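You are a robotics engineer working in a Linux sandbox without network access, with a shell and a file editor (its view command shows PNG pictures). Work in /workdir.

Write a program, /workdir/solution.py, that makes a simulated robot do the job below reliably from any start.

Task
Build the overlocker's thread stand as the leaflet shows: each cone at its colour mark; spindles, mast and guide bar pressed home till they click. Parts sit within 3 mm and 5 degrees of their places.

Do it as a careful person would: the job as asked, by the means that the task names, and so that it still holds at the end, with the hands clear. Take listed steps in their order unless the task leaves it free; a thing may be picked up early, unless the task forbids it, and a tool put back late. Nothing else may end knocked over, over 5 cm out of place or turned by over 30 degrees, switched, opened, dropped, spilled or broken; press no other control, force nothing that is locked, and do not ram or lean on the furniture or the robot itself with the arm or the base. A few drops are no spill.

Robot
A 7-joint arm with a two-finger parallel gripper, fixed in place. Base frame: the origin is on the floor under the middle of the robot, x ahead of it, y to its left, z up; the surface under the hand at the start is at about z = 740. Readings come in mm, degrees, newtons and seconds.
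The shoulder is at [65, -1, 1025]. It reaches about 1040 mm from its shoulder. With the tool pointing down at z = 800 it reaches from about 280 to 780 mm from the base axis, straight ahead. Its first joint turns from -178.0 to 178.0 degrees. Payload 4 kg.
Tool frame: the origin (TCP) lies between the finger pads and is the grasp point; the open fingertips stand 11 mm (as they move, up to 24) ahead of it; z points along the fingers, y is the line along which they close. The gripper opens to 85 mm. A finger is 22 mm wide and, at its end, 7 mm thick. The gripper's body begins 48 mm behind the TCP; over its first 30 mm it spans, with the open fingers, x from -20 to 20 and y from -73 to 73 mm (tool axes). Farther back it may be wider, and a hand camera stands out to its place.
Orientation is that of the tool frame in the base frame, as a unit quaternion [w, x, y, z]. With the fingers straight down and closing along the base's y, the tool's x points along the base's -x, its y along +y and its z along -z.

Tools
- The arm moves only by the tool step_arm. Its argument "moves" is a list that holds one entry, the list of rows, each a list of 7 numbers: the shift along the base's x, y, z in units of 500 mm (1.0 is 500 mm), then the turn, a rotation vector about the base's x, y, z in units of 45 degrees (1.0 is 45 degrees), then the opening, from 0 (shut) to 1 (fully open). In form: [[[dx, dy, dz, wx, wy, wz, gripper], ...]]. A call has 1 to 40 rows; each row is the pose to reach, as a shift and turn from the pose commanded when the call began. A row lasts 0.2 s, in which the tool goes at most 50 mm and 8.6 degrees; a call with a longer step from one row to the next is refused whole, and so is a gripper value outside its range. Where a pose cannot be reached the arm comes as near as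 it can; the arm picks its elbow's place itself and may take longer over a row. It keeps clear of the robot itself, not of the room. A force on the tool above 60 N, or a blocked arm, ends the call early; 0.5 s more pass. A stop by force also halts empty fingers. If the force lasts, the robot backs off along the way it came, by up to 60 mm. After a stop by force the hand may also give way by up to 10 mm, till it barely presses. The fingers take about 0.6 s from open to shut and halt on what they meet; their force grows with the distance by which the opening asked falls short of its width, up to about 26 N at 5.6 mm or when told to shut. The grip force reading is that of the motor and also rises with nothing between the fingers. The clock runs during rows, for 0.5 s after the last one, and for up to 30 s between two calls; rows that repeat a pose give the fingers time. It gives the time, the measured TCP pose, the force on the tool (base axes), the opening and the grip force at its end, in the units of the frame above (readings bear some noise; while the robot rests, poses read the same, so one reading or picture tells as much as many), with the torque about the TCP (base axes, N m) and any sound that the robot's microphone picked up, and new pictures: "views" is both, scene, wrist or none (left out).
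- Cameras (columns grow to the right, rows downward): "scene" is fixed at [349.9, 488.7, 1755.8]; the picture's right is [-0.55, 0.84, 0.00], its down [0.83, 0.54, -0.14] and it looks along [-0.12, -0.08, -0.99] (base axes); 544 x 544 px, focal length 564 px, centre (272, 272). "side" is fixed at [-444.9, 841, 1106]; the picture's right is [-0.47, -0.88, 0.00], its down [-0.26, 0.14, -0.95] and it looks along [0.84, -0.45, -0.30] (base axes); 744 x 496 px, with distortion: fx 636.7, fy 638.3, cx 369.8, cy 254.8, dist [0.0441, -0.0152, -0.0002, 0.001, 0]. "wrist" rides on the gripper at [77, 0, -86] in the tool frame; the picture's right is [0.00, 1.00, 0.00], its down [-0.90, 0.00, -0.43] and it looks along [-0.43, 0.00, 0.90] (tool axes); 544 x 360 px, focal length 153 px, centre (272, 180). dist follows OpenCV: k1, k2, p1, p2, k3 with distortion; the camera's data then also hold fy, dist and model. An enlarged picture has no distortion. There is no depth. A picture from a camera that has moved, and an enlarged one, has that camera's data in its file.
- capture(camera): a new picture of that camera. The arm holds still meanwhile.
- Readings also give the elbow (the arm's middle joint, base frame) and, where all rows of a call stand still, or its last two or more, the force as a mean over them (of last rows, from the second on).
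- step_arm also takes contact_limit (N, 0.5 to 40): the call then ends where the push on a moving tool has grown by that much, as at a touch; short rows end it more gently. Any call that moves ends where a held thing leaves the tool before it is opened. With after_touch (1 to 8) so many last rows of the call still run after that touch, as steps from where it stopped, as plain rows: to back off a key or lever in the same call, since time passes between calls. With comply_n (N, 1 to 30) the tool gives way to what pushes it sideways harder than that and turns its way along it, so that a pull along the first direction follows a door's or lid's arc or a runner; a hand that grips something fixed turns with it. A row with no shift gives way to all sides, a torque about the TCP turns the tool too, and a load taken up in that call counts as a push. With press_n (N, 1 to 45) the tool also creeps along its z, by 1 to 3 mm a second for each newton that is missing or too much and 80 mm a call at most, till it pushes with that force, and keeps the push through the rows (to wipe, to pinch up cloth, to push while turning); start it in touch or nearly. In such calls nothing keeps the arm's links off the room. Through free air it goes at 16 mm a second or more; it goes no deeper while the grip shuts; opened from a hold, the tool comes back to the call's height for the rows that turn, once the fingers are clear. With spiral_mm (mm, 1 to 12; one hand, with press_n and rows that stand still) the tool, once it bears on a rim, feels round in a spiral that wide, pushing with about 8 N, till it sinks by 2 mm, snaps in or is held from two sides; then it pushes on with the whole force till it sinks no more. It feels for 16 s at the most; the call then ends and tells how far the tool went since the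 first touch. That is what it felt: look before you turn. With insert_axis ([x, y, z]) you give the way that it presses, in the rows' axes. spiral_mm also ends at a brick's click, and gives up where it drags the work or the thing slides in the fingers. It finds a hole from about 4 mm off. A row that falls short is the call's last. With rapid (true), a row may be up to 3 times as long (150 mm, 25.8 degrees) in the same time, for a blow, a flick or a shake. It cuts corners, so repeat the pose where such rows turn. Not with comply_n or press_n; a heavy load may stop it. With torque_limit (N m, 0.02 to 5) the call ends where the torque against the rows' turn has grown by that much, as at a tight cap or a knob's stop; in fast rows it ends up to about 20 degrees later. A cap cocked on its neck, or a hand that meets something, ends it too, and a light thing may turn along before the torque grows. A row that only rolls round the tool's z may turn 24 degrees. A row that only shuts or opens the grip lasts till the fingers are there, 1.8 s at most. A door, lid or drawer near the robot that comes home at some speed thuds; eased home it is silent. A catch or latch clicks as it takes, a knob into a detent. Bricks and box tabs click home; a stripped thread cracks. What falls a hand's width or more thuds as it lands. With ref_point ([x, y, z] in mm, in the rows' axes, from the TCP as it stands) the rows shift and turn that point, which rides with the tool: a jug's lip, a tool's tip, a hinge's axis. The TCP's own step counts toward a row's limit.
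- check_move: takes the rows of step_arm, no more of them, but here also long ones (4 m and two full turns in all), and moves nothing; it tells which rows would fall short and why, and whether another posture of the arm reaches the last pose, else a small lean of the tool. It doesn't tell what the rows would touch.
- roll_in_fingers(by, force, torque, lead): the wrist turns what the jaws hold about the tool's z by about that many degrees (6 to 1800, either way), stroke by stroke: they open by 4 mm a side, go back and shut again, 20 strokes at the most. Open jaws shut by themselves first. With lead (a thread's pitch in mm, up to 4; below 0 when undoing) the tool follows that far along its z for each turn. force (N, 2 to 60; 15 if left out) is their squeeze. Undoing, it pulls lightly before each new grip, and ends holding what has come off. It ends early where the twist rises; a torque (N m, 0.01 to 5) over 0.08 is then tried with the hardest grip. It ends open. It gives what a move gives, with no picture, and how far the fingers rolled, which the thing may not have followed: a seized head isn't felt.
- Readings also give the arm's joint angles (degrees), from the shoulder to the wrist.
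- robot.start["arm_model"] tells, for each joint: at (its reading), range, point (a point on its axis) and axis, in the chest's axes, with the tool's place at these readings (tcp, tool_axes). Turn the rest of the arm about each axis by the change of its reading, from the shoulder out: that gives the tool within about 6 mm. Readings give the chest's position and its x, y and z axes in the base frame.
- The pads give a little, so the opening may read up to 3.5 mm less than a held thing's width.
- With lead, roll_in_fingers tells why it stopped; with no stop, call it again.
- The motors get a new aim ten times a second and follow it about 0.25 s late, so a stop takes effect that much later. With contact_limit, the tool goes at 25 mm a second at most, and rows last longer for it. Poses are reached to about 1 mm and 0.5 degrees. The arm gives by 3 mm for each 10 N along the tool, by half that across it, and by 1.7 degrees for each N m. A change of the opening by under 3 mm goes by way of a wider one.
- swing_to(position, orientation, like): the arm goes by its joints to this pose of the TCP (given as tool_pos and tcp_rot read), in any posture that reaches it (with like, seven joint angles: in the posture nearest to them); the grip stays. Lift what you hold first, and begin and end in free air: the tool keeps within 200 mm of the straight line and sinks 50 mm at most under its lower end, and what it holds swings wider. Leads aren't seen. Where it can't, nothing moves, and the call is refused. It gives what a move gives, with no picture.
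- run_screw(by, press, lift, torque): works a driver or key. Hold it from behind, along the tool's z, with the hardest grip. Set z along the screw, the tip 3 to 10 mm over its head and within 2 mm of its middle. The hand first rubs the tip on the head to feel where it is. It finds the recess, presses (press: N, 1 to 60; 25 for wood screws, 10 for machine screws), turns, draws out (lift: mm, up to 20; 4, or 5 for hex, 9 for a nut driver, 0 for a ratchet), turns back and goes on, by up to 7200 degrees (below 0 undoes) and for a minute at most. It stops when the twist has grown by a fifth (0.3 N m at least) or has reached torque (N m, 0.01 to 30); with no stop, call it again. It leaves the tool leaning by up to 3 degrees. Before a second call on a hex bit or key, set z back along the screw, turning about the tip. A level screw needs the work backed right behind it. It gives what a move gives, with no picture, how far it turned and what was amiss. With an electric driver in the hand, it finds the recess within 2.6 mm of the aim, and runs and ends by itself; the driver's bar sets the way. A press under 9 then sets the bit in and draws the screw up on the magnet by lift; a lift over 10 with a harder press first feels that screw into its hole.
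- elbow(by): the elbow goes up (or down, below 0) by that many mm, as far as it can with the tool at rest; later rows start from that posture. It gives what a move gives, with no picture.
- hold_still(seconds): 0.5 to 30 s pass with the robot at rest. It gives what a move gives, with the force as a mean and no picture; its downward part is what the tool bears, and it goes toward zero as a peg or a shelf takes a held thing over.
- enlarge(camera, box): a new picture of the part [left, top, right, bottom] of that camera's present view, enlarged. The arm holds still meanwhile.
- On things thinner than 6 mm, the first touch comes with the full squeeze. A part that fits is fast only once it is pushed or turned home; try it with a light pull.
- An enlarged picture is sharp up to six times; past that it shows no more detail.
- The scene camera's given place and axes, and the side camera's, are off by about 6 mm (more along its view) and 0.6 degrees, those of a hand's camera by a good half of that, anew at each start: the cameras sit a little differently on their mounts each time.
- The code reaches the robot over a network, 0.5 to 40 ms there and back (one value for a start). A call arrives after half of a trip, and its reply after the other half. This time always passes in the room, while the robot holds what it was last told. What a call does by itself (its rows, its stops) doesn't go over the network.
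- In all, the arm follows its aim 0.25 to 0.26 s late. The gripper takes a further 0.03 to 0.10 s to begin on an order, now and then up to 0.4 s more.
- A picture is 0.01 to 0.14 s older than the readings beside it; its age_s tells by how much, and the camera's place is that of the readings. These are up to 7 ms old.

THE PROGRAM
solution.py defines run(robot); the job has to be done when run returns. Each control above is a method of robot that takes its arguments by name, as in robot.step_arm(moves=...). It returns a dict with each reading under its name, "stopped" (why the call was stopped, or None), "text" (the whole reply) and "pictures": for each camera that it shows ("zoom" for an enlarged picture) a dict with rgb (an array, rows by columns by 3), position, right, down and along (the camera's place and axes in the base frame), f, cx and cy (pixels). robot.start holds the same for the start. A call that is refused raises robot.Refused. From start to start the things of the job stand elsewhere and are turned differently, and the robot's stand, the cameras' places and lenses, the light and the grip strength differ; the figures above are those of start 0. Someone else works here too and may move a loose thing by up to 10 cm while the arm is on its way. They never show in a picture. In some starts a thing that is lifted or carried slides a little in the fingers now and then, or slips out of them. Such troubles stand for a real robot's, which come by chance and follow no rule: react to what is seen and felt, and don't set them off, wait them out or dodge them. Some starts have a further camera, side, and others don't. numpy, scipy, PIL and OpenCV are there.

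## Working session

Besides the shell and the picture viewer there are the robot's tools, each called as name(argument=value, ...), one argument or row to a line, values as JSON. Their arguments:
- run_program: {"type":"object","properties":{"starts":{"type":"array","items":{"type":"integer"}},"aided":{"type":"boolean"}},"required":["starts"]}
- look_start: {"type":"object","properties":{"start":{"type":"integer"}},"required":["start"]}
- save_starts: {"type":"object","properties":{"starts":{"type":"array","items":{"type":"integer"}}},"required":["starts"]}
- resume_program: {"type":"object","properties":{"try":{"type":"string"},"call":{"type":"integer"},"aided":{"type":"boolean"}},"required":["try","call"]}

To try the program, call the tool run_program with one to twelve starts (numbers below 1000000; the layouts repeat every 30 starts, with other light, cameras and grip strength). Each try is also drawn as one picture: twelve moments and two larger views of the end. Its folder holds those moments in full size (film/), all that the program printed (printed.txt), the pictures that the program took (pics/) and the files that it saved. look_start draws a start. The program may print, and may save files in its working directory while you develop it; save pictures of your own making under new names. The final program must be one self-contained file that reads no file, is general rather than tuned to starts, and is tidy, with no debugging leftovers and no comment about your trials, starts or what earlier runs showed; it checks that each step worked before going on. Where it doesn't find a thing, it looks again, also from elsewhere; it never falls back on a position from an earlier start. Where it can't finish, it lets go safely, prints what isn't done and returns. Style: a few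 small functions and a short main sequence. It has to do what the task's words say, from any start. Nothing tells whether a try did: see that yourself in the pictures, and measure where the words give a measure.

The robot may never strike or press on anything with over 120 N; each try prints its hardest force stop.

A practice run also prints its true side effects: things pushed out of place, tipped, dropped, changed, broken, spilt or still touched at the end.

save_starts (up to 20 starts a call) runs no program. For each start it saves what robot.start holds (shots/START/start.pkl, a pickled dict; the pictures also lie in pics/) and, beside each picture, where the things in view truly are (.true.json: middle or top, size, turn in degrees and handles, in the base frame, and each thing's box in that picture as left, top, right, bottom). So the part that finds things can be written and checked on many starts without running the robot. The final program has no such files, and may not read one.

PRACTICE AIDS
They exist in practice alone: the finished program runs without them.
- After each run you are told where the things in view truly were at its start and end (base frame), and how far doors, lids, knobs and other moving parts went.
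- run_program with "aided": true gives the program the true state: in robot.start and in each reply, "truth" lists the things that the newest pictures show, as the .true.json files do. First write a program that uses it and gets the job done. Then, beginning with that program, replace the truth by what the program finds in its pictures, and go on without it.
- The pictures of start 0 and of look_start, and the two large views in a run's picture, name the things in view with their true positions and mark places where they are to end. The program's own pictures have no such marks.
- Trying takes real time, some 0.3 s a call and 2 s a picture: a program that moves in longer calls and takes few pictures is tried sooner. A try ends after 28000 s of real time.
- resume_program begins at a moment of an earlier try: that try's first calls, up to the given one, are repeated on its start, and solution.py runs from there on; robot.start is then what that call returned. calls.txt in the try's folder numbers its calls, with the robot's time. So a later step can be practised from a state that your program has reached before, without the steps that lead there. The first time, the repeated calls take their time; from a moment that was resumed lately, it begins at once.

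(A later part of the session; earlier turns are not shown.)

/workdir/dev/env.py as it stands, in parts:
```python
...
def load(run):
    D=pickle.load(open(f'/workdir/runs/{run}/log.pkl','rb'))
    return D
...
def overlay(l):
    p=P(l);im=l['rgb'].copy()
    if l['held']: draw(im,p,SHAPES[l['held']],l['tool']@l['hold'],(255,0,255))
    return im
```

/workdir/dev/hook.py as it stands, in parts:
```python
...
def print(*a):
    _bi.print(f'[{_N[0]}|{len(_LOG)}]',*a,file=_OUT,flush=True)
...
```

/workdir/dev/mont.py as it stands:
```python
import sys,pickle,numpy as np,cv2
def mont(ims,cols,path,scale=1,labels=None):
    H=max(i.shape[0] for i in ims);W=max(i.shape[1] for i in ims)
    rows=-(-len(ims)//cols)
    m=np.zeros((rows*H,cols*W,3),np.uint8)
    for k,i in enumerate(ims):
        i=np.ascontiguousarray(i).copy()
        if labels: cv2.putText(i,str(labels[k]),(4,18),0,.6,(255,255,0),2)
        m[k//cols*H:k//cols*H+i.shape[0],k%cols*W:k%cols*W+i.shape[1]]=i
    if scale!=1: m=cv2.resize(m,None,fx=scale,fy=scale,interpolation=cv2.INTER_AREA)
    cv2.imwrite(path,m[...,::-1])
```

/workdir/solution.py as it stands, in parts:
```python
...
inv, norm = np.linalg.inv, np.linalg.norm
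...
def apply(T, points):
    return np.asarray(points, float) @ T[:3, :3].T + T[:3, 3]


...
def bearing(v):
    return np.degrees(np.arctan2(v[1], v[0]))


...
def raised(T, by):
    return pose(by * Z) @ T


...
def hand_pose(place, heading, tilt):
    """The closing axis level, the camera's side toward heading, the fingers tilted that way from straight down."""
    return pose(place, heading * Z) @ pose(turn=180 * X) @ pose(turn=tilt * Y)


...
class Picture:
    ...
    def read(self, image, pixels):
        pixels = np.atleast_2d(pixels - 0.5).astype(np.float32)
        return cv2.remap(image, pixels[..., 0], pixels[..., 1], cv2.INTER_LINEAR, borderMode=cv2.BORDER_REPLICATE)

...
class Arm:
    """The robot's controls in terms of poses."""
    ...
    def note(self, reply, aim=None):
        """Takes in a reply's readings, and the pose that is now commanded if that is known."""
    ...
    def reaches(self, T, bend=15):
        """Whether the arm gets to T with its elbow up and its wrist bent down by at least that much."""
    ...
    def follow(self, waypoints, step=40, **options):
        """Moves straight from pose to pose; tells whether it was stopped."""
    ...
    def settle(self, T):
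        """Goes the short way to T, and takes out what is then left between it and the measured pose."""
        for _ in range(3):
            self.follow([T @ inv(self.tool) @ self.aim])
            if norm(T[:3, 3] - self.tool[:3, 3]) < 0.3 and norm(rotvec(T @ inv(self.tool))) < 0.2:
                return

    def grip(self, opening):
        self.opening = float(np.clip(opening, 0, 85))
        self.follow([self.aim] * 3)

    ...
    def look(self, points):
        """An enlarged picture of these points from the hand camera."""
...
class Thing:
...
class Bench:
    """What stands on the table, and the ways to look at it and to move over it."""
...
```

```bash
cd /workdir && cat src/70_steps.py src/90_main.py dev/hook.py dev/env.py mk.sh
```

```text
# ---------------------------------------------------------------- picking and placing

@dataclass
class Handling:
    width: float        # between the fingers
    grip_at: float      # the fingertips' lowest point over the part's foot, as it stands
    depth: float        # how far up the finger pads the grip's middle lies
    seat: float         # its foot's height over the table when it is home
    entry: float        # its foot's height where it first meets what takes it
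    clicks: bool


SPINDLE_TOP = 80
HANDLING = {
    'spindle': Handling(10, 48, 13, 6, BASE_TOP, True),
    'pad': Handling(54, 1.5, 6.5, BASE_TOP, SPINDLE_TOP, False),
    'adapter': Handling(38, 2, 9, BASE_TOP + 8, SPINDLE_TOP, False),
    'cone': Handling(41, 76, 13, BASE_TOP + 8, SPINDLE_TOP, False),
    'mast': Handling(14, 190, 0, 6, BASE_TOP, True),
    'bar': Handling(32, 11.3, 7, 245, 256, True),
}
JAW_ROOM = 14


def grasp_pose(point, low, depth, width, heading, tilt):
    """The tool's pose with the fingertips' lowest corner at height low and the pads centred on a point's vertical."""
    t = np.radians(abs(tilt)) + 1e-6
    inset = (min(depth / np.tan(t), 22 / np.cos(t) - depth * np.tan(t)) - depth * np.tan(t)) / 2
    side = 1 if tilt >= 0 else -1
    T = hand_pose((*point[:2], low), heading, tilt) @ pose((11 * side, 0, -fingertip(width)))
    return pose(-side * inset * np.cross(Z, T[:3, 1])) @ T


def grasps(bench, thing):
    """Ways to take a thing: (tool pose, the thing's pose as it is meant to be taken, dislike)."""
    how, place = HANDLING[thing.kind], thing.place
    out = bench.arm.outward(thing.middle)
    if lean(place) < 45:
        headings = out + np.arange(-105, 106, 15)
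        if thing.kind == 'bar':
            headings = bearing(place[:3, 1]) + np.array([0, 180])
        for heading, tilt in itertools.product(headings, (10, 15, 20, 25, 30, 35, 40)):
            T = grasp_pose(thing.middle, place[2, 3] + how.grip_at, how.depth, how.width, heading, tilt)
            yield T, pose(place[:3, 3], (heading - 90) * Z), 0.12 * abs(tilt - 20) + 0.03 * abs(wrap(heading - out))
    else:
        flipped = place @ pose(thing.shape.size[2] * Z, 180 * Y)
        for place in (place, flipped):
            T = grasp_pose(apply(place, how.grip_at * Z), bench.room[2, 3] + 1.5, 5, how.width,
                           bearing(place[:3, 2]), -30)
            yield T, place @ pose(turn=180 * Z * (place[2, 1] > 0)), 0


def placings(bench, thing, hold, slot):
    """The tool's poses with a part home at its slot, with the clearance of each, the best first."""
    how, arm = HANDLING[thing.kind], bench.arm
    hand = box_points(hand_boxes(how.width + JAW_ROOM / 2))
    options = []
    for turn in np.arange(-90, 91, 15) if thing.shape.round else [0]:
        target = bench.base.place @ pose((slot, 0, how.seat), turn * Z)
        T = target @ inv(hold)
        high = raised(T, max(how.entry - how.seat + 15, bench.safe_height() - T[2, 3] - 27 + norm(hold[:3, 3])))
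        bend = 15 if lean(T) > 130 else -60
        if arm.reaches(T, bend) and arm.reaches(high, bend):
            room = bench.clearance(apply(T, hand), thing)
            options.append((min(room, 12) - 0.02 * abs(turn), room, turn))
    return max(options, default=(-99, -99, 0))


def plan(bench, thing, slot):
    """The grasp that leaves most room, both where the part is and where it goes."""
    how, arm = HANDLING[thing.kind], bench.arm
    hand = box_points(hand_boxes(how.width + JAW_ROOM))
    options, at_stand = [], {}
    for T, place, dislike in grasps(bench, thing):
        hold = inv(T) @ place
        high = raised(T, bench.safe_height() - T[2, 3] - 27 + norm(hold[:3, 3]))
        if arm.reaches(T) and arm.reaches(high):
            key = tuple(hold.round(1).flat)
            if key not in at_stand:
                at_stand[key] = placings(bench, thing, hold, slot)
            room = bench.clearance(apply(T, hand), thing)
            if min(room, at_stand[key][1]) > 0:
                options.append((min(room, 12) + at_stand[key][0] - dislike, room, T, hold, at_stand[key][2]))
    if not options:
        raise Trouble(f'the hand has no room to take the {thing.kind}')
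    return max(options, key=lambda option: option[0])[1:]


def pick(bench, thing, slot):
    """Takes up a part; returns how it will be turned at the stand."""
    arm, how = bench.arm, HANDLING[thing.kind]
    room, T, hold, turn = plan(bench, thing, slot)
    arm.opening = how.width + JAW_ROOM + 10
    bench.travel(raised(T, thing.top - T[2, 3] + 27 + 25))
    guide = bench.of('block')[0] if thing.kind == 'spindle' else thing
    seen = bench.recognise(arm.look(apply(guide.place, guide.shape.corners() * 1.2)), guide.kind, guide.place, 0.5)
    print('  pick', thing.kind, 'room', round(room, 1), 'tilt', round(180 - lean(T)), 'turn', turn, seen and (round(seen.quality, 2), (seen.middle - guide.middle).round(1)))
    if seen:
        T = seen.place @ inv(guide.place) @ T
    arm.opening = how.width + JAW_ROOM
    arm.settle(raised(T, thing.top - T[2, 3] + 27 + 5))
    if arm.follow([raised(arm.aim, T[2, 3] - arm.tool[2, 3])], contact_limit=6):
        raise Trouble(f'the fingers met something beside the {thing.kind}')
    arm.settle(T)
    arm.grip(0)
    print('  gripped', arm.width, arm.force, arm.reply['grasp_force'])
    if abs(arm.width - how.width + 1) > 4:
        raise Trouble(f'the fingers missed the {thing.kind}')
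    bench.held, bench.hold = thing, inv(arm.tool) @ T @ hold
    arm.follow([raised(arm.aim, 25)], step=8)
    return turn


def measure_hold(bench):
    """Looks how the part sits in the fingers."""
    arm, thing = bench.arm, bench.held
    guess = arm.tool @ bench.hold
    picture = arm.look(apply(guess, thing.shape.corners() * (1.2, 1.2, 1)))

    def model(x, p):
        return p.camera, arm.tool @ pose(x[:3], x[3:]) @ bench.hold

    x, quality, shown = fit([picture], thing.shape, model, (3, 1, 3, 0.5, 3, 0.5), 3)
    print('  hold', x.round(2), round(quality, 2), round(shown, 2), arm.width)
    if quality > 0.5:
        bench.hold = pose(x[:3], x[3:]) @ bench.hold


def put(bench, slot, turn):
    arm, thing = bench.arm, bench.held
    how = HANDLING[thing.kind]

    def at(height):
        return bench.base.place @ pose((slot, 0, height), turn * Z) @ inv(bench.hold)

    bench.travel(at(how.entry + 8))
    picture = arm.look(apply(bench.base.place, SHAPES['base'].corners() * (0.6, 1.1, 1) + slot * 0.6 * X))
    place, quality, shown = fit_resting(picture, SHAPES['base'], bench.base.place, 2)
    print('  base', (inv(bench.base.place) @ place)[:2, 3].round(2), round(quality, 2), round(shown, 2))
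    if quality > 0.4:
        bench.move_base(place)
    measure_hold(bench)
    arm.settle(at(how.entry + 4))
    clicks = arm.clicks
    stopped = arm.follow([raised(arm.aim, how.seat - how.entry - 4 - 6)], step=4, contact_limit=6)
    print('  down', stopped, (inv(bench.base.place) @ arm.tool @ bench.hold)[:3, 3].round(1), arm.force, arm.clicks - clicks)
    if (inv(bench.base.place) @ arm.tool @ bench.hold)[2, 3] > how.entry - 3:
        arm.note(arm.robot.step_arm(moves=[[[0, 0, 0, 0, 0, 0, 0]] * 3], press_n=12, spiral_mm=4, insert_axis=[0, 0, -1], views='none'))
        print('  spiral', arm.reply['text'][-300:], (inv(bench.base.place) @ arm.tool @ bench.hold)[:3, 3].round(1))
        arm.follow([raised(arm.aim, at(how.seat - 6)[2, 3] - arm.tool[2, 3])], step=4, contact_limit=6)
    if how.clicks:
        for limit in (15, 25, 38):
            if arm.clicks > clicks:
                break
            arm.follow([raised(arm.aim, -20)], step=2, contact_limit=limit)
            print('  press', limit, (inv(bench.base.place) @ arm.tool @ bench.hold)[:3, 3].round(1), arm.force, arm.clicks - clicks)
        print(arm.reply['text'][-250:])
    arm.grip(how.width + JAW_ROOM / 2)
    thing.place, thing.built, bench.held = bench.base.place @ pose((slot, 0, how.seat)), True, None
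    arm.follow([raised(arm.aim, thing.top + 35 - arm.tool[2, 3])], step=15)


def run(robot):
    arm = Arm(robot)
    bench = set_up(arm)
    print((inv(bench.base.place) @ bench.room)[:3, 3].round(1), bench.base.place[:3, 3].round(2))
    bench.survey(tuple(RESTS)[1:])
    print([(t.kind, t.colour) for t in bench.things])
    for kind, slots in (('spindle', HOLES), ('pad', HOLES), ('adapter', HOLES), ('cone', HOLES), ('mast', [0]), ('bar', [0])):
        for k, slot in enumerate(slots):
            thing = next(t for t in bench.of(kind) if t.colour in (None, k))
            turn = pick(bench, thing, slot)
            put(bench, slot, turn)
    bench.go_look(bench.base.middle, 400)


# ---- dev hook
import pickle as _pk, sys as _sys, traceback as _tb, builtins as _bi
_LOG=[]; _OUT=open('out.txt','w'); _N=[0]
def print(*a):
    _bi.print(f'[{_N[0]}|{len(_LOG)}]',*a,file=_OUT,flush=True)
class _Rob:
    def __init__(s,r): s._r=r; s.start=r.start; s.Refused=r.Refused; s.last=None
    def __getattr__(s,n):
        f=getattr(s._r,n)
        def g(**k):
            s.last=f(**k); _N[0]+=1
            t=[l for l in s.last['text'].split('\n') if any(w in l for w in ('sound','out of reach','left the tool','thud','click','block'))]
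            if t: print('     !!',n,' / '.join(t)[:230])
            return s.last
        return g
_look=Arm.look
def _look2(self,*a,**k):
    p=_look(self,*a,**k); f=_sys._getframe(1); b=f.f_locals.get('bench') or f.f_locals.get('self')
    r=self.robot.last; pic=dict(r['pictures']['zoom']); pic['jpg']=cv2.imencode('.png',pic.pop('rgb'))[1]
    _LOG.append(dict(tag=f.f_code.co_name,call=_N[0],pic=pic,tool=self.tool,width=self.width,truth=r.get('truth'),C=self.correction,
        hold=getattr(b,'hold',None),held=getattr(getattr(b,'held',None),'kind',None),room=getattr(b,'room',None),white=getattr(b,'white',None),marks=getattr(b,'marks',None),
        things=[(t.kind,t.place,t.colour,t.built) for t in getattr(b,'things',[])]))
    return p
Arm.look=_look2
_run=run
def run(robot):
    np.set_printoptions(precision=2,suppress=True,linewidth=160)
    try: _run(_Rob(robot))
    except Exception: print(_tb.format_exc()); _bi.print('CRASH',_tb.format_exc()[-300:])
    _pk.dump(dict(log=_LOG,start=robot.start),open('log.pkl','wb'))
import sys,glob,time,json;sys.path.insert(0,'/workdir/dev')
from mont import *
for f in sorted(glob.glob('/workdir/src/[1-8]*.py')): exec(compile(open(f).read(),f,'exec'))
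np.set_printoptions(precision=2,suppress=True,linewidth=160)
def draw(im,pic,shape,T,col=(0,255,255),s=1):
    p,t=shape.outline(apply(inv(T),pic.camera[:3,3]));p=apply(T,p);p=p[pic.shows(p)]
    for u,v in pic.project(p)*s: cv2.circle(im,(int((u-.5)*16),int((v-.5)*16)),12,col,-1,cv2.LINE_AA,4)
def load(run):
    D=pickle.load(open(f'/workdir/runs/{run}/log.pkl','rb'))
    return D
def mount_of(D):
    s=D['start'];T=pose(s['tool_pos']);T[:3,:3]=Rotation.from_quat(np.roll(s['tcp_rot'],-1)).as_matrix()
    return inv(T)@camera_pose(s['pictures']['wrist'])
def calib(D):
    b=[t for t in D['start']['truth'] if 'base' in t['name']][0]
    B=pose([*b['centre'][:2],740],b['yaw']*Z)
    pics=[Picture(l['pic'],tool=l['tool'],opening=l['width']) for l in D['log'] if l['tag']=='cal']
    model=lambda x,p:(p.given@pose(x[:3],x[3:6]),B@pose(x[6:9],x[9]*Z))
    x,q,s=fit(pics,SHAPES['base'],model,[4,4,8,.5,.5,.5,10,10,2,2],8)
    return pose(x[:3],x[3:6]),model(x,pics[0])[1],x,q,s
def P(l):
    d=dict(l['pic']);d['rgb']=cv2.imdecode(d['jpg'],1);l['rgb']=d['rgb']
    return Picture(d,l['C'],l['tool'],l['width'])
def overlay(l):
    p=P(l);im=l['rgb'].copy()
    if l['held']: draw(im,p,SHAPES[l['held']],l['tool']@l['hold'],(255,0,255))
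    return im
cd /workdir; cat src/*.py dev/hook.py > solution.py; python3 -m py_compile solution.py; date
```

```bash
cd /workdir && ls runs/006_start0 runs/006_start0/film && cat runs/006_start0/out.txt | cut -c1-260 && cat dev/mont.py
```

```text
runs/006_start0:
calls.txt
film
film.png
log.pkl
out.txt
pics
printed.txt
solution.py

runs/006_start0/film:
00_0s.png
01_23s.png
02_47s.png
03_93s.png
04_122s.png
05_153s.png
06_198s.png
07_250s.png
08_315s.png
09_437s.png
10_540s.png
11_642s.png
[13|5] [-0.5 83.6  0. ] [389.17 537.86 740.38]
[23|10] [('base', None), ('cone', 3), ('cone', 0), ('adapter', None), ('adapter', None), ('block', None), ('spindle', None), ('spindle', None), ('spindle', None), ('spindle', None), ('mast', None), ('adapter', None), ('adapter', None), ('bar', None), ('pad', N
[25|11]   pick spindle room 16.4 tilt 10 turn 0 (np.float64(0.69), array([-0.5,  0.1,  0. ]))
[33|11]   gripped 10.1 [ 2.2 -0.8  1.1] 25.9
[36|12]   base [-0.42 -0.78] 0.88 0.5
[37|13]   hold [-3.28 -1.63  2.62 -0.86  4.46 -0.14] 0.91 0.81 10.1
[41|13]   down True [-123.9    0.8    9.5] [ 0.4  0.3 -1. ] 0
[42|13]   press 15 [-123.8   -0.6    9.3] [-0.7 -1.8  1.3] 0
[43|13]   press 25 [-123.9    2.4    1.2] [-2.2 -3.4 14.3] 0
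[44|13]   press 38 [-123.9    5.6  -14.6] [ 1.  -2.7 19.2] 0
[44|13] : [76.2, 59.1, 16.3, 56.8, -13.9, 60.1, -17.2]
elbow: [154.0, 351.6, 1240.8]
joints allow a turn about the tool's z of: [180.0, -220.0]
chest position: [-0.3, -0.4, 1024.7]
chest axes: [[1.0, 0.0, 0.0002], [0.0, 1.0, 0.0004], [-0.0002, -0.0004, 1.0]]
[48|14]   pick spindle room 16.6 tilt 15 turn 0 (np.float64(0.83), array([-1.2, -0.1,  0. ]))
[56|14]   gripped 10.0 [-0.1  0.4  0.6] 26.0
[59|15]   base [0.11 0.41] 0.81 0.53
[60|16]   hold [-1.07 -0.81  1.68 -0.58  0.38 -0.17] 0.74 0.78 9.5
[64|16]   down True [-50.1  -0.8  11.5] [-1.2 -1.3 -0.3] 0
[65|16]   press 15 [-50.1  -0.8  11.5] [-0.5 -1.3 -1. ] 0
[66|16]   press 25 [-50.5   2.4   5.2] [-2.7 -5.  17.1] 0
[67|16]   press 38 [-50.6   5.5 -12.6] [ 0.3 -3.8 18.1] 0
[67|16] : [73.2, 49.8, 15.0, 79.7, -11.1, 37.0, -11.9]
elbow: [159.5, 305.8, 1296.1]
joints allow a turn about the tool's z of: [200.0, -240.0]
chest position: [-0.3, -0.4, 1024.7]
chest axes: [[1.0, 0.0, 0.0002], [0.0, 1.0, 0.0004], [-0.0002, -0.0004, 1.0]]
[71|17]   pick spindle room 23.8 tilt 15 turn 0 (np.float64(0.8), array([-0.4,  0.9,  0. ]))
[79|17]   gripped 10.0 [-0.5  0.2  0.7] 25.2
[82|18]   base [-0.26  1.09] 0.77 0.51
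[83|19]   hold [-0.35 -0.53  0.72 -0.68  0.38 -0.18] 0.83 0.84 10.0
[87|19]   down True [49.9 -0.1 11.2] [0.8 0.  0.2] 0
[88|19]   press 15 [50.  -0.6 11.2] [0.9 0.3 0.5] 0
[89|19]   press 25 [50.2  2.6  3.1] [-0.4 -4.5 14.6] 0
[90|19]   press 38 [ 50.4   3.9 -17.9] [ 0.3 -3.  15.5] 0
[90|19] s: [62.9, 47.7, 13.2, 85.6, -12.9, 33.1, -1.1]
elbow: [206.2, 273.3, 1307.0]
joints allow a turn about the tool's z of: [210.0, -230.0]
chest position: [-0.3, -0.3, 1024.7]
chest axes: [[1.0, 0.0, 0.0002], [0.0, 1.0, 0.0003], [-0.0002, -0.0003, 1.0]]
[94|20]   pick spindle room 39.4 tilt 15 turn 0 (np.float64(0.86), array([-1.1,  0.5,  0. ]))
[102|20]   gripped 9.9 [ 0.5  0.2 -0.2] 25.7
[105|21]   base [-0.27  0.61] 0.79 0.46
[106|22]   hold [-0.51 -0.52  0.45  0.15  3.42  0.03] 0.83 0.8 9.9
[110|22]   down True [124.2  -0.7  24.1] [-0.2 -0.4 -0.2] 0
[111|22]   spiral [54.5, 44.3, 11.9, 82.7, -10.7, 41.7, 4.1]
elbow: [235.2, 236.8, 1324.9]
joints allow a turn about the tool's z of: [210.0, -220.0]
the tool went since the first touch: [0.8, 0.1, -2.2]
chest position: [-0.2, -0.1, 1024.7]
chest axes: [[1.0, 0.0, 0.0001], [0.0, 1.0, 0.0001], [-0.0001, -0.0001, 1.0]] [125.    0.6  21.7]
[113|22]   press 15 [124.8   9.9  19.3] [-1.1  0.4  1.2] 0
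[114|22]   press 25 [124.6  19.6  15. ] [ 5.6  5.1 16.8] 0
[115|22]   press 38 [124.9  24.3  -6.7] [10.5  7.7 12.3] 0
[115|22] 25.5
joint angles: [53.2, 47.1, 10.0, 84.1, -11.1, 33.8, 5.6]
elbow: [248.4, 242.0, 1312.6]
joints allow a turn about the tool's z of: [220.0, -220.0]
chest position: [-0.1, 0.0, 1024.7]
chest axes: [[1.0, 0.0, 0.0], [0.0, 1.0, 0.0], [0.0, 0.0, 1.0]]
[119|23]   pick pad room 15.9 tilt 15 turn -15 (np.float64(0.99), array([-1.4, -0.7,  0. ]))
[127|23]   gripped 53.8 [-0.1 -0.2  0.9] 26.0
[130|24]   base [ 0.47 -1.72] 0.59 0.54
[131|25]   hold [ 0.54 -0.92 -0.06 -0.3  -0.69 -0.1 ] 0.98 0.96 53.8
[135|25]   down True [-123.7    1.2   23.7] [-0.7 -1.5  1.4] 0
[139|26]   pick pad room 9.3 tilt 20 turn 45 (np.float64(1.0), array([-0.8,  1.1,  0. ]))
[147|26]   gripped 53.7 [0.5 0.1 1.8] 25.8
[150|27]   base [-0.   -0.25] 0.54 0.55
[151|28]   hold [ 0.28 -0.03  0.63  0.06 -1.47  0.02] 0.96 0.97 53.7
[155|28]   down True [-49.3   0.   23.6] [-1.1 -0.2  0.8] 0
[159|29]   pick pad room 15.6 tilt 20 turn -15 (np.float64(0.96), array([-0.8,  1.2,  0. ]))
[165|29]   gripped 52.0 [0.5 0.1 0.2] 26.0
[168|30]   base [0.09 1.39] 0.47 0.46
[169|31]   hold [ 0.62 -0.88 -0.1  -0.13 -0.88 -0.07] 0.91 0.94 52.0
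[173|31]   down True [49.7  0.7 23.8] [-0.4 -0.5  0.6] 0
[177|32]   pick pad room 15.6 tilt 20 turn 45 (np.float64(0.93), array([-0.8, -0. ,  0. ]))
[185|32]   gripped 54.0 [0.8 0.3 0.1] 26.3
[188|33]   base [-0.36 -0.27] 0.6 0.73
[189|34]   hold [ 0.38 -0.88 -0.33 -0.16 -0.92 -0.08] 0.94 0.97 54.0
[193|34]   down True [123.6   1.2  32.5] [0.2 1.4 0. ] 0
[197|35]   pick adapter room 12.6 tilt 15 turn 0 (np.float64(1.0), array([-0.3, -0.8,  0. ]))
[205|35]   gripped 36.4 [-0.5  0.1 -0.4] 26.2
[208|36]   base [ 0.26 -1.28] 0.57 0.48
[209|37]   hold [-0.07 -1.07 -0.02  0.    0.04 -0.02] 0.95 0.99 36.4
[213|37]   down True [-123.7   -0.3   32.1] [0.2 1.  0.9] 0
[217|38]   pick adapter room 12.6 tilt 15 turn 0 (np.float64(1.0), array([-0.5,  0.1,  0. ]))
[225|38]   gripped 36.4 [-0.4 -0.1  0.2] 25.5
[228|39]   base [-0.17  0.42] 0.56 0.59
[229|40]   hold [-1.25 -0.75 -2.72 -0.16 -3.84 -0.06] 0.56 0.99 36.0
[233|40]   down True [-49.9   0.6  53.5] [ 0.1  0.9 -1.7] 0
[237|41]   pick adapter room 12.4 tilt 20 turn 0 (np.float64(0.98), array([-1.1,  0.3,  0. ]))
[243|41]   gripped 36.7 [-0.2  0.  -0.4] 25.5
[246|42]   base [-0.17  0.62] 0.48 0.51
[247|43]   hold [ 0.22 -0.42  0.09 -0.08  0.09 -0.04] 0.97 1.0 36.7
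[251|43]   down True [50.   0.9 32. ] [-0.1 -1.1  0.5] 0
[255|44]   pick adapter room 12.6 tilt 15 turn 0 (np.float64(0.97), array([-1.2,  0.3,  0. ]))
[263|44]   gripped 37.5 [-0.2  0.4  1. ] 25.8
[266|45]   base [0.01 0.57] 0.52 0.52
[267|46]   hold [-0.15 -0.29 -0.04  0.01  0.11 -0.  ] 0.94 1.0 37.5
[271|46]   down True [122.6  -0.2  41.4] [-1.6 -1.1  1.9] 0
[275|47]   pick cone room 58.4 tilt 20 turn 0 (np.float64(0.89), array([0.5, 0.2, 0. ]))
[283|47]   gripped 41.8 [ 0.4  0.  -0.3] 25.8
[286|48]   base [ 0.18 -1.57] 0.48 0.49
[287|49]   hold [ 1.14 -1.23 -0.4  -0.26  0.76 -0.11] 0.95 1.0 41.8
[291|49]   down True [-123.7   -0.4   32.6] [-0.4 -0.4  1.5] 0
[295|50]   pick cone room 29.4 tilt 30 turn 0 (np.float64(0.91), array([-0.9,  0.2,  0. ]))
[303|50]   gripped 41.6 [-0.8 -0.3 -0.6] 25.2
[306|51]   base [0.09 0.37] 0.39 0.43
[307|52]   hold [-2.13  0.58  0.28 -0.28 -1.74 -0.14] 0.37 0.84 29.9
[311|52]   down True [-49.5   1.   85.4] [ 1.6 -1.2  2.2] 0
[312|52]      !! step_arm stopped in row 3: the held thing left the tool; the commanded pose is now the measured one
[312|52]   spiral ts allow a turn about the tool's z of: [200.0, -240.0]
the tool went since the first touch: [-7.5, 1.3, -4.2]
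chest position: [-0.1, 0.0, 1024.7]
chest axes: [[1.0, 0.0, 0.0], [0.0, 1.0, 0.0], [0.0, 0.0, 1.0]]
stopped in row 3: the held thing left the tool; the commanded pose is now the measured one [-57.3  -5.   81.1]
[317|53]   pick cone room 18.9 tilt 20 turn 0 (np.float64(0.91), array([0. , 0.2, 0. ]))
[325|53]   gripped 41.6 [-0.7  0.2  0.8] 26.1
[328|54]   base [-0.23  1.23] 0.5 0.54
[329|55]   hold [ 0.56 -0.6  -0.58  0.17  0.41  0.05] 0.94 0.99 41.6
[333|55]   down True [51.1  0.2 33. ] [0.1 0.9 0.7] 0
[337|56]   pick cone room 41.4 tilt 20 turn 0 (np.float64(0.75), array([-0.3,  0.4,  0. ]))
[345|56]   gripped 41.6 [-0.2  0.1 -0.1] 26.0
[348|57]   base [0.11 0.55] 0.29 0.49
[349|58]   hold [ 1.7  -0.92 -1.78 -0.62 -0.11 -0.25] 0.84 1.0 41.6
[353|58]   down True [124.   -0.7  52.3] [-0.1 -0.5  0.4] 0
[357|59]   pick mast room 6.4 tilt 30 turn 0 None
[365|59]   gripped 14.1 [-0.1  1.  -0.5] 26.0
[368|60]   base [-0.5  -0.59] 0.83 0.09
[369|61]   hold [-0.06 -0.72  0.64 -0.15  0.69 -0.41] 0.25 0.95 14.1
[373|61]   down False [-0.4  0.3  0.7] [-0.3  0.  -1.2] 0
[374|61]   press 15 [ -0.3   0.3 -18.9] [-0.5 -0.3 -1.3] 0
[375|61]   press 25 [ -1.5   0.2 -38.8] [-1.4  0.3 -1.2] 0
[376|61]   press 38 [ -0.7  -0.9 -59.5] [ 1.5 -1.1 -0.2] 0
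[376|61] joint angles: [118.1, 80.2, 85.5, 125.7, -143.1, 51.9, 77.4]
elbow: [-124.5, 373.2, 1091.0]
joints allow a turn about the tool's z of: [300.0, -150.0]
chest position: [-0.1, 0.0, 1024.7]
chest axes: [[1.0, 0.0, 0.0], [0.0, 1.0, 0.0], [0.0, 0.0, 1.0]]
[380|62]   pick bar room 38.7 tilt 10 turn 0 (np.float64(0.79), array([0.2, 0.7, 0. ]))
[388|62]   gripped 32.0 [ 0.1 -0.1 -0.2] 26.4
[391|63]   base [1.08 0.07] 0.53 0.59
[392|64]   hold [ 0.16 -0.61 -0.35 -0.06 -0.29  0.18] 0.87 0.95 32.0
[396|64]   down True [ -0.2   0.3 252.3] [-0.4  0.2  0.7] 0
[397|64]   press 15 [ -0.8   0.5 252.2] [0.4 1.3 0.5] 0
[398|64]   press 25 [ -1.6   2.2 251.7] [ 0.8 -0.3  0. ] 0
[399|64]   press 38 [ -0.4   1.2 251.7] [-0.7  0.3 28.1] 0
[399|64] es: [89.0, 52.9, 80.3, 59.0, -56.0, 90.4, 14.9]
elbow: [76.1, 341.7, 1273.9]
joints allow a turn about the tool's z of: [190.0, -170.0]
chest position: [-0.4, -0.5, 1024.7]
chest axes: [[1.0, 0.0, 0.0004], [0.0, 1.0, 0.0005], [-0.0004, -0.0005, 1.0]]
import sys,pickle,numpy as np,cv2
def mont(ims,cols,path,scale=1,labels=None):
    H=max(i.shape[0] for i in ims);W=max(i.shape[1] for i in ims)
    rows=-(-len(ims)//cols)
    m=np.zeros((rows*H,cols*W,3),np.uint8)
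    for k,i in enumerate(ims):
        i=np.ascontiguousarray(i).copy()
        if labels: cv2.putText(i,str(labels[k]),(4,18),0,.6,(255,255,0),2)
        m[k//cols*H:k//cols*H+i.shape[0],k%cols*W:k%cols*W+i.shape[1]]=i
    if scale!=1: m=cv2.resize(m,None,fx=scale,fy=scale,interpolation=cv2.INTER_AREA)
    cv2.imwrite(path,m[...,::-1])
```

View /workdir/runs/006_start0/film.png

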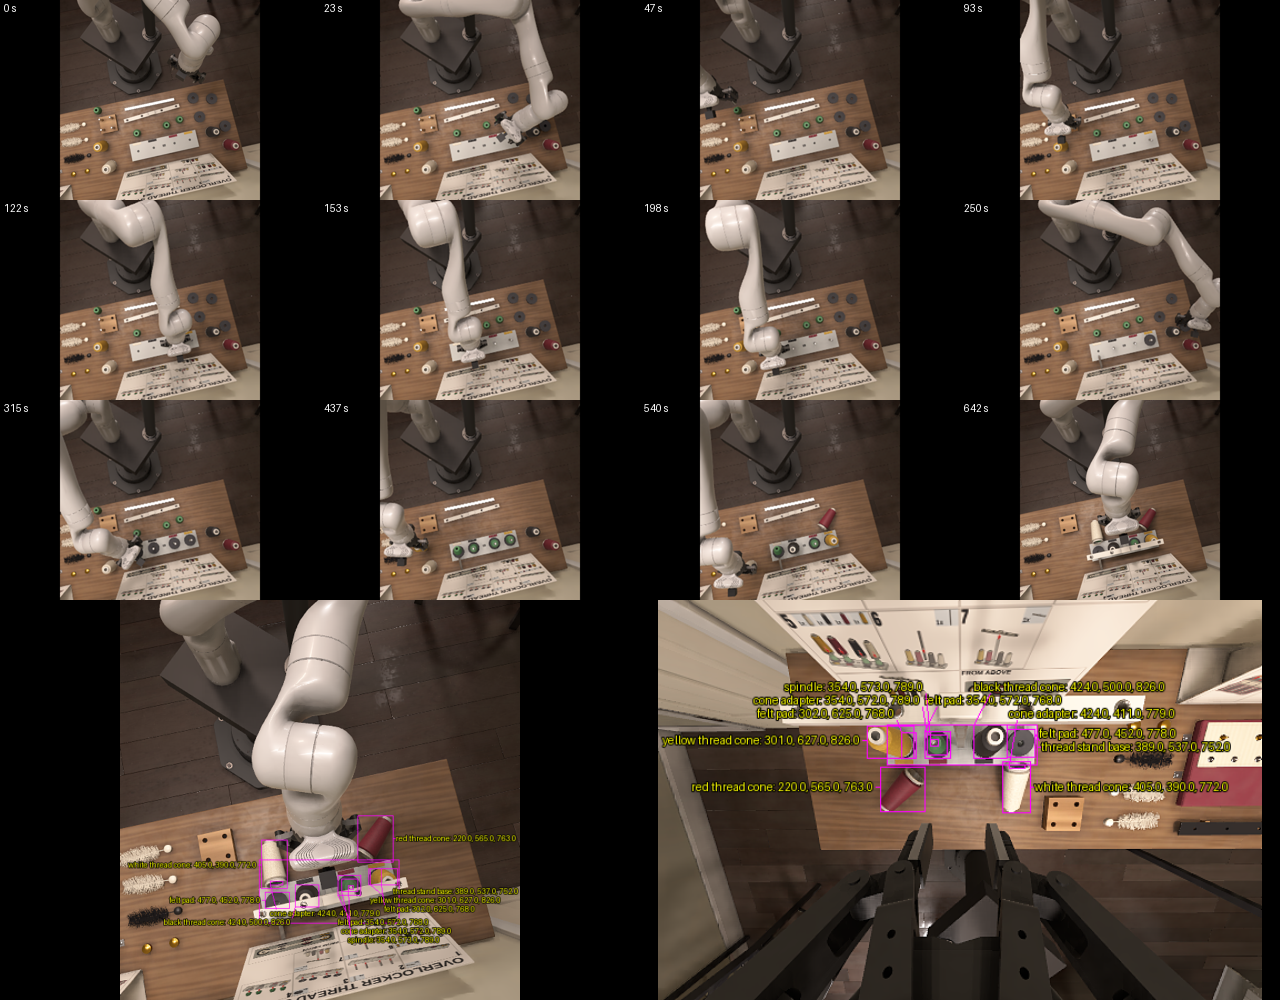

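```bash
cd /workdir/dev && cat > v1.py <<'E'
from env import *
D=load('006_start0');L=D['log']
ids=[12,15,18,21,39,51,58,59,60,62,63,64]
ims=[overlay(L[i]) for i in ids]
mont(ims,3,'/tmp/a.png',1,labels=[f"{i} {L[i]['tag']}" for i in ids])
E
python3 v1.py; cat ../runs/006_start0/printed.txt | cut -c1-300 | head -50
```

```text
Traceback (most recent call last):
  File "/workdir/dev/v1.py", line 4, in <module>
    ims=[overlay(L[i]) for i in ids]
                 ~^^^
IndexError: list index out of range
```

```bash
cd /workdir/dev && sed -i 's/ids=.*/ids=[12,15,18,21,39,51,58,59,60,61,62,63]/' v1.py && python3 v1.py
```

```text
(no output)
```

View /tmp/a.png

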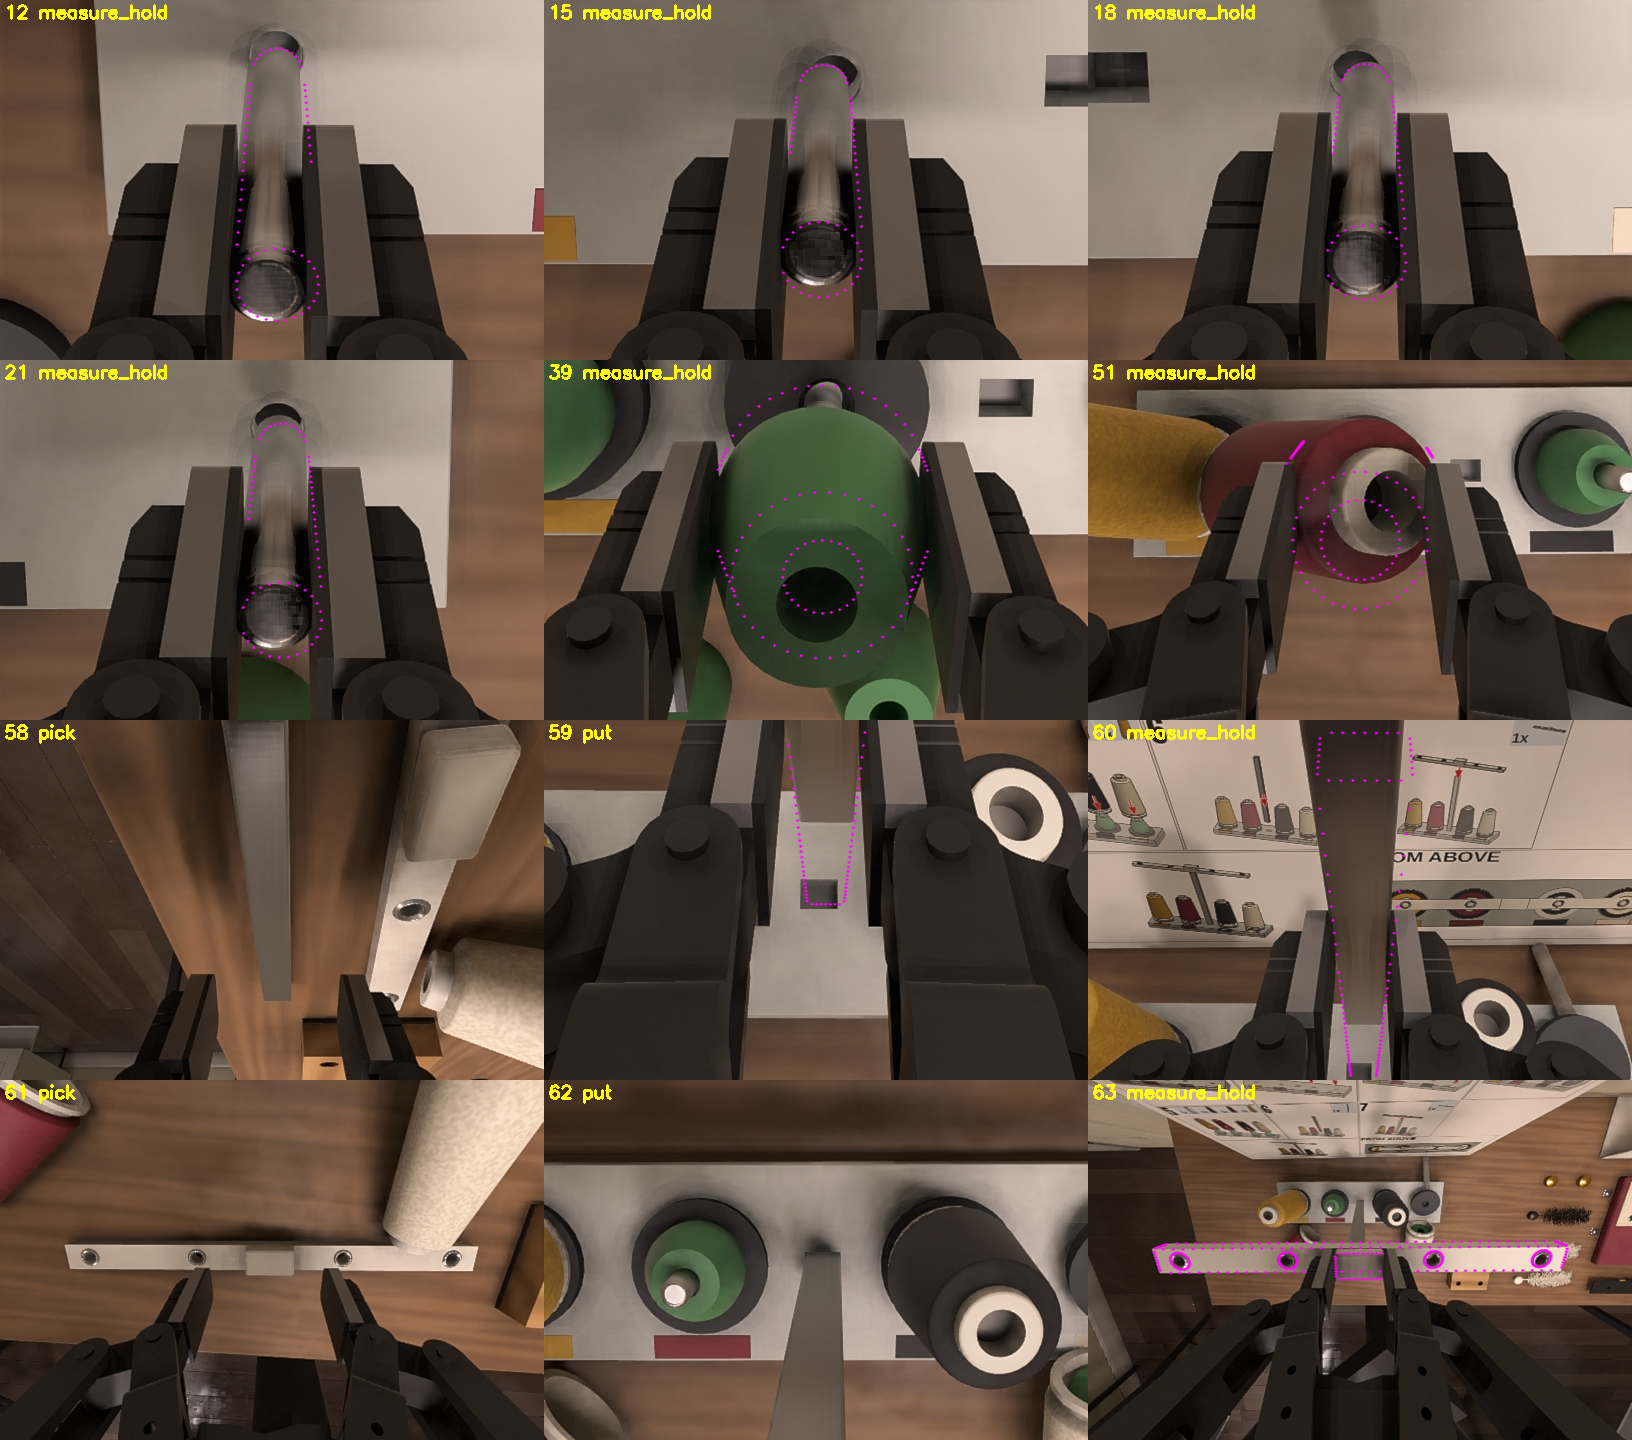

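```bash
cd /workdir && sed -n 36,48p runs/006_start0/calls.txt | cut -c1-220; sed -n 366,402p runs/006_start0/calls.txt | cut -c1-160; cat shots/0/pics/*scene.true.json | head -c 1500; ls shots/0/pics
```

```text
36 72.3 s enlarge
37 72.4 s enlarge
38 73.4 s step_arm
39 74.3 s step_arm
40 75.3 s step_arm
41 77.4 s step_arm
42 79.4 s step_arm
43 82.4 s step_arm
44 85.3 s step_arm
45 87.3 s step_arm
46 88.8 s step_arm
47 92.9 s step_arm
48 93.0 s enlarge
366 578.3 s step_arm
367 588.6 s step_arm
368 588.7 s enlarge
369 588.8 s enlarge
370 589.8 s step_arm
371 590.7 s step_arm
372 591.7 s step_arm
373 594.0 s step_arm
374 597.0 s step_arm
375 599.9 s step_arm
376 602.9 s step_arm
377 604.4 s step_arm
378 607.4 s step_arm
379 611.5 s step_arm
380 611.5 s enlarge
381 612.5 s step_arm
382 613.5 s step_arm
383 614.4 s step_arm
384 615.8 s step_arm
385 616.8 s step_arm
386 617.7 s step_arm
387 618.6 s step_arm
388 620.2 s step_arm
389 621.8 s step_arm
390 625.1 s step_arm
391 625.1 s enlarge
392 625.2 s enlarge
393 626.2 s step_arm
394 627.2 s step_arm
395 628.1 s step_arm
396 629.7 s step_arm
397 631.7 s step_arm
398 634.5 s step_arm
399 637.5 s step_arm
400 639.5 s step_arm
401 640.4 s step_arm
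402 642.2 s step_arm
{"time_s": 0.0, "things": [{"name": "thread stand base", "centre": [389.0, 537.0, 752.0], "size": [320.0, 80.0, 24.0], "yaw": -45.0, "tilt": 0, "foot_top_z": [740.0, 764.0], "box": [189, 353, 379, 439]}, {"name": "felt pad", "centre": [70.0, 614.0, 744.0], "size": [54.0, 51.0, 8.0], "yaw": -149.0, "tilt": 0, "foot_top_z": [740.0, 748.0], "box": [397, 254, 428, 283]}, {"name": "cone adapter", "centre": [245.0, 535.0, 757.0], "size": [38.0, 36.0, 34.0], "yaw": 80.0, "tilt": 0, "foot_top_z": [740.0, 774.0], "box": [314, 315, 336, 336]}, {"name": "yellow thread cone", "centre": [549.0, 294.0, 794.0], "size": [52.0, 49.0, 108.0], "yaw": 109.0, "tilt": 0, "foot_top_z": [740.0, 848.0], "box": [90, 382, 133, 413]}, {"name": "felt pad", "centre": [117.0, 535.0, 744.0], "size": [54.0, 51.0, 8.0], "yaw": -119.0, "tilt": 0, "foot_top_z": [740.0, 748.0], "box": [347, 252, 377, 282]}, {"name": "cone adapter", "centre": [412.0, 397.0, 757.0], "size": [38.0, 36.0, 34.0], "yaw": 10.0, "tilt": 0, "foot_top_z": [740.0, 774.0], "box": [199, 352, 221, 374]}, {"name": "red thread cone", "centre": [220.0, 795.0, 794.0], "size": [52.0, 49.0, 108.0], "yaw": 41.0, "tilt": 0, "foot_top_z": [740.0, 848.0], "box": [442, 378, 489, 409]}, {"name": "felt pad", "centre": [151.0, 738.0, 744.0], "size": [54.0, 51.0, 8.0], "yaw": 45.0, "tilt": 0, "foot_top_z": [740.0, 748.0], "box": [433, 328, 465, 358]}, {"name": "cone adapter", "centre": [303.0, 496.0, 757.0], "size": [38.0, 36.0, 34.0], "yaw": -127.0, "tilt"000_scene.json
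000_scene.png
000_scene.true.json
000_side.json
000_side.png
000_side.true.json
000_wrist.json
000_wrist.png
000_wrist.true.json
```

```bash
cd /workdir && cat > dev/res.py <<'E'
# usage: res.py RUN LOGIDX exp.py  -> solution.py that restores the bench from a log entry and runs exp(arm, bench)
import sys,glob,pickle,base64,numpy as np
run,idx,exp=sys.argv[1],int(sys.argv[2]),sys.argv[3]
D=pickle.load(open(f'/workdir/runs/{run}/log.pkl','rb'))
l={k:v for k,v in D['log'][idx].items() if k not in('pic','truth')}
s={k:v for k,v in D['start'].items() if k not in('truth','pictures')}
w=dict(D['start']['pictures']['wrist']);w['rgb']=None
blob=base64.b64encode(pickle.dumps((l,s,w))).decode()
code=''.join(open(f).read() for f in sorted(glob.glob('/workdir/src/*.py')))
code+=f'''
import base64,pickle
def restore(robot):
    l,s,w=pickle.loads(base64.b64decode("{blob}"))
    w['rgb']=np.zeros((360,544,3),np.uint8);s['pictures']=dict(wrist=w)
    now=robot.start;robot.start=s
    arm=Arm(robot);arm.note(now);arm.correction=l['C']
    b=Bench(arm);b.room,b.white,b.marks,b.hold=l['room'],l['white'],l['marks'],l['hold']
    b.things=[Thing(k,p,1,c,bu) for k,p,c,bu in l['things']];b.base=b.things[0]
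    return arm,b
def run(robot):
    exp(*restore(robot))
'''+open(exp).read()+open('/workdir/dev/hook.py').read()
open('/workdir/solution.py','w').write(code);compile(code,'s','exec')
E
cat > dev/e1.py <<'E'
def exp(arm,b):
    B=b.base.place
    arm.grip(24)
    arm.follow([raised(arm.aim,60)],step=15)
    arm.grip(0)
    print(arm.width)
    T=hand_pose(apply(B,(-124,0,86+24+6)),bearing(B[:3,1]),0)
    print(arm.reaches(T))
    arm.settle(T)
    arm.look(apply(B,[(-160,-40,0),(-90,40,90)]))
    st=arm.follow([raised(arm.aim,-15)],step=3,contact_limit=3)
    print('touch',st,(inv(B)@arm.tool)[:3,3],arm.force,arm.reply['text'][-200:])
    for k in range(14):
        st=arm.follow([raised(arm.aim,-1.5)]*3)
        print(k,st,(inv(B)@arm.aim)[:3,3],(inv(B)@arm.tool)[:3,3],arm.force,arm.clicks)
        if arm.clicks: print(arm.reply['text'])
        if st or arm.force[2]>50: break
    arm.follow([raised(arm.aim,30)])
    st=arm.follow([raised(arm.aim,-40)],step=3,contact_limit=3)
    print('touch',st,(inv(B)@arm.tool)[:3,3],arm.force)
    arm.follow([raised(arm.aim,40)])
    arm.look(apply(B,[(-160,-40,0),(-90,40,90)]))
    print([t for t in arm.robot.last['truth'] if 'spindle' in t['name']])
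E
python3 dev/res.py 006_start0 12 dev/e1.py
```

```text
(no output)
```

resume_program(
  try="006_start0",
  call=41,
  aided=true,
)

```text
start 0: the program ran to its end; ended at 109 s after 26 calls; force stops 0; side effects: none; picture: runs/007_start0/film.png
truly, at the start (base frame, mm): thread stand base middle [389.0, 537.0, 752.0], turned -45.0 degrees; felt pad middle [70.0, 614.0, 744.0], turned -149.0 degrees; cone adapter middle [245.0, 535.0, 757.0], turned 80.0 degrees; yellow thread cone middle [549.0, 294.0, 794.0], turned 109.0 degrees; felt pad middle [117.0, 535.0, 744.0], turned -119.0 degrees; cone adapter middle [412.0, 397.0, 757.0], turned 10.0 degrees; red thread cone middle [220.0, 795.0, 794.0], turned 41.0 degrees; felt pad middle [151.0, 738.0, 744.0], turned 45.0 degrees; cone adapter middle [303.0, 496.0, 757.0], turned -127.0 degrees; black thread cone middle [213.0, 693.0, 794.0], turned -118.0 degrees; felt pad middle [180.0, 610.0, 744.0], turned 147.0 degrees; cone adapter middle [425.0, 174.0, 757.0], turned -129.0 degrees; white thread cone middle [604.0, 379.0, 794.0], turned -144.0 degrees; spindle middle [415.0, 258.0, 781.0], turned 135.0 degrees; spindle middle [449.0, 292.0, 781.0], turned 135.0 degrees; spindle middle [449.0, 224.0, 781.0], turned 135.0 degrees
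truly, at the end (base frame, mm): thread stand base middle [389.0, 537.0, 752.0], turned -45.0 degrees; felt pad middle [70.0, 614.0, 744.0], turned -149.0 degrees; cone adapter middle [245.0, 535.0, 757.0], turned 80.0 degrees; yellow thread cone middle [549.0, 294.0, 794.0], turned 109.0 degrees; felt pad middle [117.0, 535.0, 744.0], turned -119.0 degrees; cone adapter middle [412.0, 397.0, 757.0], turned 10.0 degrees; red thread cone middle [220.0, 795.0, 794.0], turned 41.0 degrees; felt pad middle [151.0, 738.0, 744.0], turned 45.0 degrees; cone adapter middle [303.0, 496.0, 757.0], turned -127.0 degrees; black thread cone middle [213.0, 693.0, 794.0], turned -118.0 degrees; felt pad middle [180.0, 610.0, 744.0], turned 147.0 degrees; cone adapter middle [425.0, 174.0, 757.0], turned -129.0 degrees; white thread cone middle [604.0, 379.0, 794.0], turned -144.0 degrees; spindle middle [301.0, 625.0, 789.0], turned 150.0 degrees; spindle middle [449.0, 292.0, 781.0], turned 135.0 degrees; spindle middle [449.0, 224.0, 781.0], turned 135.0 degrees
```

```bash
cd /workdir && cat runs/007_start0/out.txt | cut -c1-400
```

```text
[3|0] 0.1
[3|0] True
[8|1] touch True [-124.25   -0.47  109.62] [-1.3  0.   1.4] [[1.0, 0.0, 0.0], [0.0, 1.0, 0.0], [0.0, 0.0, 1.0]]
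stopped in row 4: the force on the tool changed by as much as was asked; the commanded pose now lies on the row's line, as far along as the tool got
[9|1] 0 False [-124.25   -0.47  108.12] [-124.32   -0.4   109.62] [-1.1 -0.1  2.8] 0
[10|1] 1 False [-124.25   -0.47  106.62] [-124.32   -0.4   109.52] [-1.1 -0.9  5.4] 0
[11|1] 2 False [-124.25   -0.47  105.12] [-124.39   -0.33  109.52] [-1.  -3.3  9.1] 0
[12|1] 3 False [-124.25   -0.47  103.62] [-124.39   -0.18  109.52] [-2.1 -3.8  9.6] 0
[13|1] 4 False [-124.25   -0.47  102.12] [-124.46   -0.25  109.52] [-1.7 -2.7 11.8] 0
[14|1] 5 False [-124.25   -0.47  100.62] [-124.53   -0.18  109.52] [-2.5 -3.4 13.2] 0
[15|1] 6 False [-124.25   -0.47   99.12] [-124.46   -0.11  109.52] [-2.2 -4.3 13.6] 0
[16|1] 7 False [-124.25   -0.47   97.62] [-124.74    0.03  109.72] [-3.8 -4.4 16.8] 0
[17|1] 8 False [-124.25   -0.47   96.12] [-124.67    0.1   109.62] [-2.9 -6.2 17.9] 0
[18|1] 9 False [-124.25   -0.47   94.62] [-124.53    0.24  109.62] [-3.8 -5.6 20. ] 0
[19|1] 10 False [-124.25   -0.47   93.12] [-124.75    0.59  109.62] [-4.3 -7.7 22.9] 0
[20|1] 11 False [-124.25   -0.47   91.62] [-124.75    0.73  109.62] [-3.7 -8.4 24.2] 0
[21|1] 12 False [-124.25   -0.47   90.12] [-124.89    0.73  109.62] [-3.4 -6.4 26.7] 0
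[22|1] 13 False [-124.25   -0.47   88.62] [-124.96    0.8   109.62] [-3.2 -6.6 27.3] 0
[24|1] touch True [-123.19    0.6   110.02] [-0.6  0.6  1. ]
[26|2] [{'name': 'spindle', 'centre': [301.0, 625.0, 789.0], 'size': [10.0, 10.0, 74.0], 'yaw': 150.0, 'tilt': 0, 'foot_top_z': [752.0, 826.0]}, {'name': 'spindle', 'centre': [449.0, 292.0, 781.0], 'size': [10.0, 10.0, 74.0], 'yaw': 135.0, 'tilt': 0, 'foot_top_z': [744.0, 818.0]}, {'name': 'spindle', 'centre': [449.0, 224.0, 781.0], 'size': [10.0, 10.0, 74.0], 'yaw': 135.0, 'tilt': 0, 'foot_top_z'
```

```bash
cd /workdir && cat > dev/e1.py <<'E'
def exp(arm,b):
    B=b.base.place
    print(arm.reply['text'],[k for k in arm.reply])
    arm.grip(24)
    arm.follow([raised(arm.aim,60)],step=15)
    arm.grip(0)
    T=hand_pose(apply(B,(-124,0,86+24+6)),bearing(B[:3,1]),0)
    arm.settle(T)
    st=arm.follow([raised(arm.aim,-15)],step=3,contact_limit=3)
    print('touch',st,(inv(B)@arm.tool)[:3,3],arm.force)
    for n in (10,20,30,35,40,45,45):
        r=arm.robot.step_arm(moves=[[[0]*7]*8],press_n=n,views='none');arm.note(r)
        print(n,(inv(B)@arm.tool)[:3,3],arm.force,arm.clicks,r['clock'])
        if arm.clicks or n==10: print(r['text'],[k for k in r])
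    arm.follow([raised(arm.aim,30)])
    st=arm.follow([raised(arm.aim,-40)],step=3,contact_limit=3)
    print('touch',st,(inv(B)@arm.tool)[:3,3],arm.force)
    arm.follow([raised(arm.aim,40)])
    arm.look(apply(B,[(-160,-40,0),(-90,40,90)]))
    print([t for t in arm.robot.last['truth'] if 'spindle' in t['name']][0])
E
python3 dev/res.py 006_start0 12 dev/e1.py
```

```text
(no output)
```

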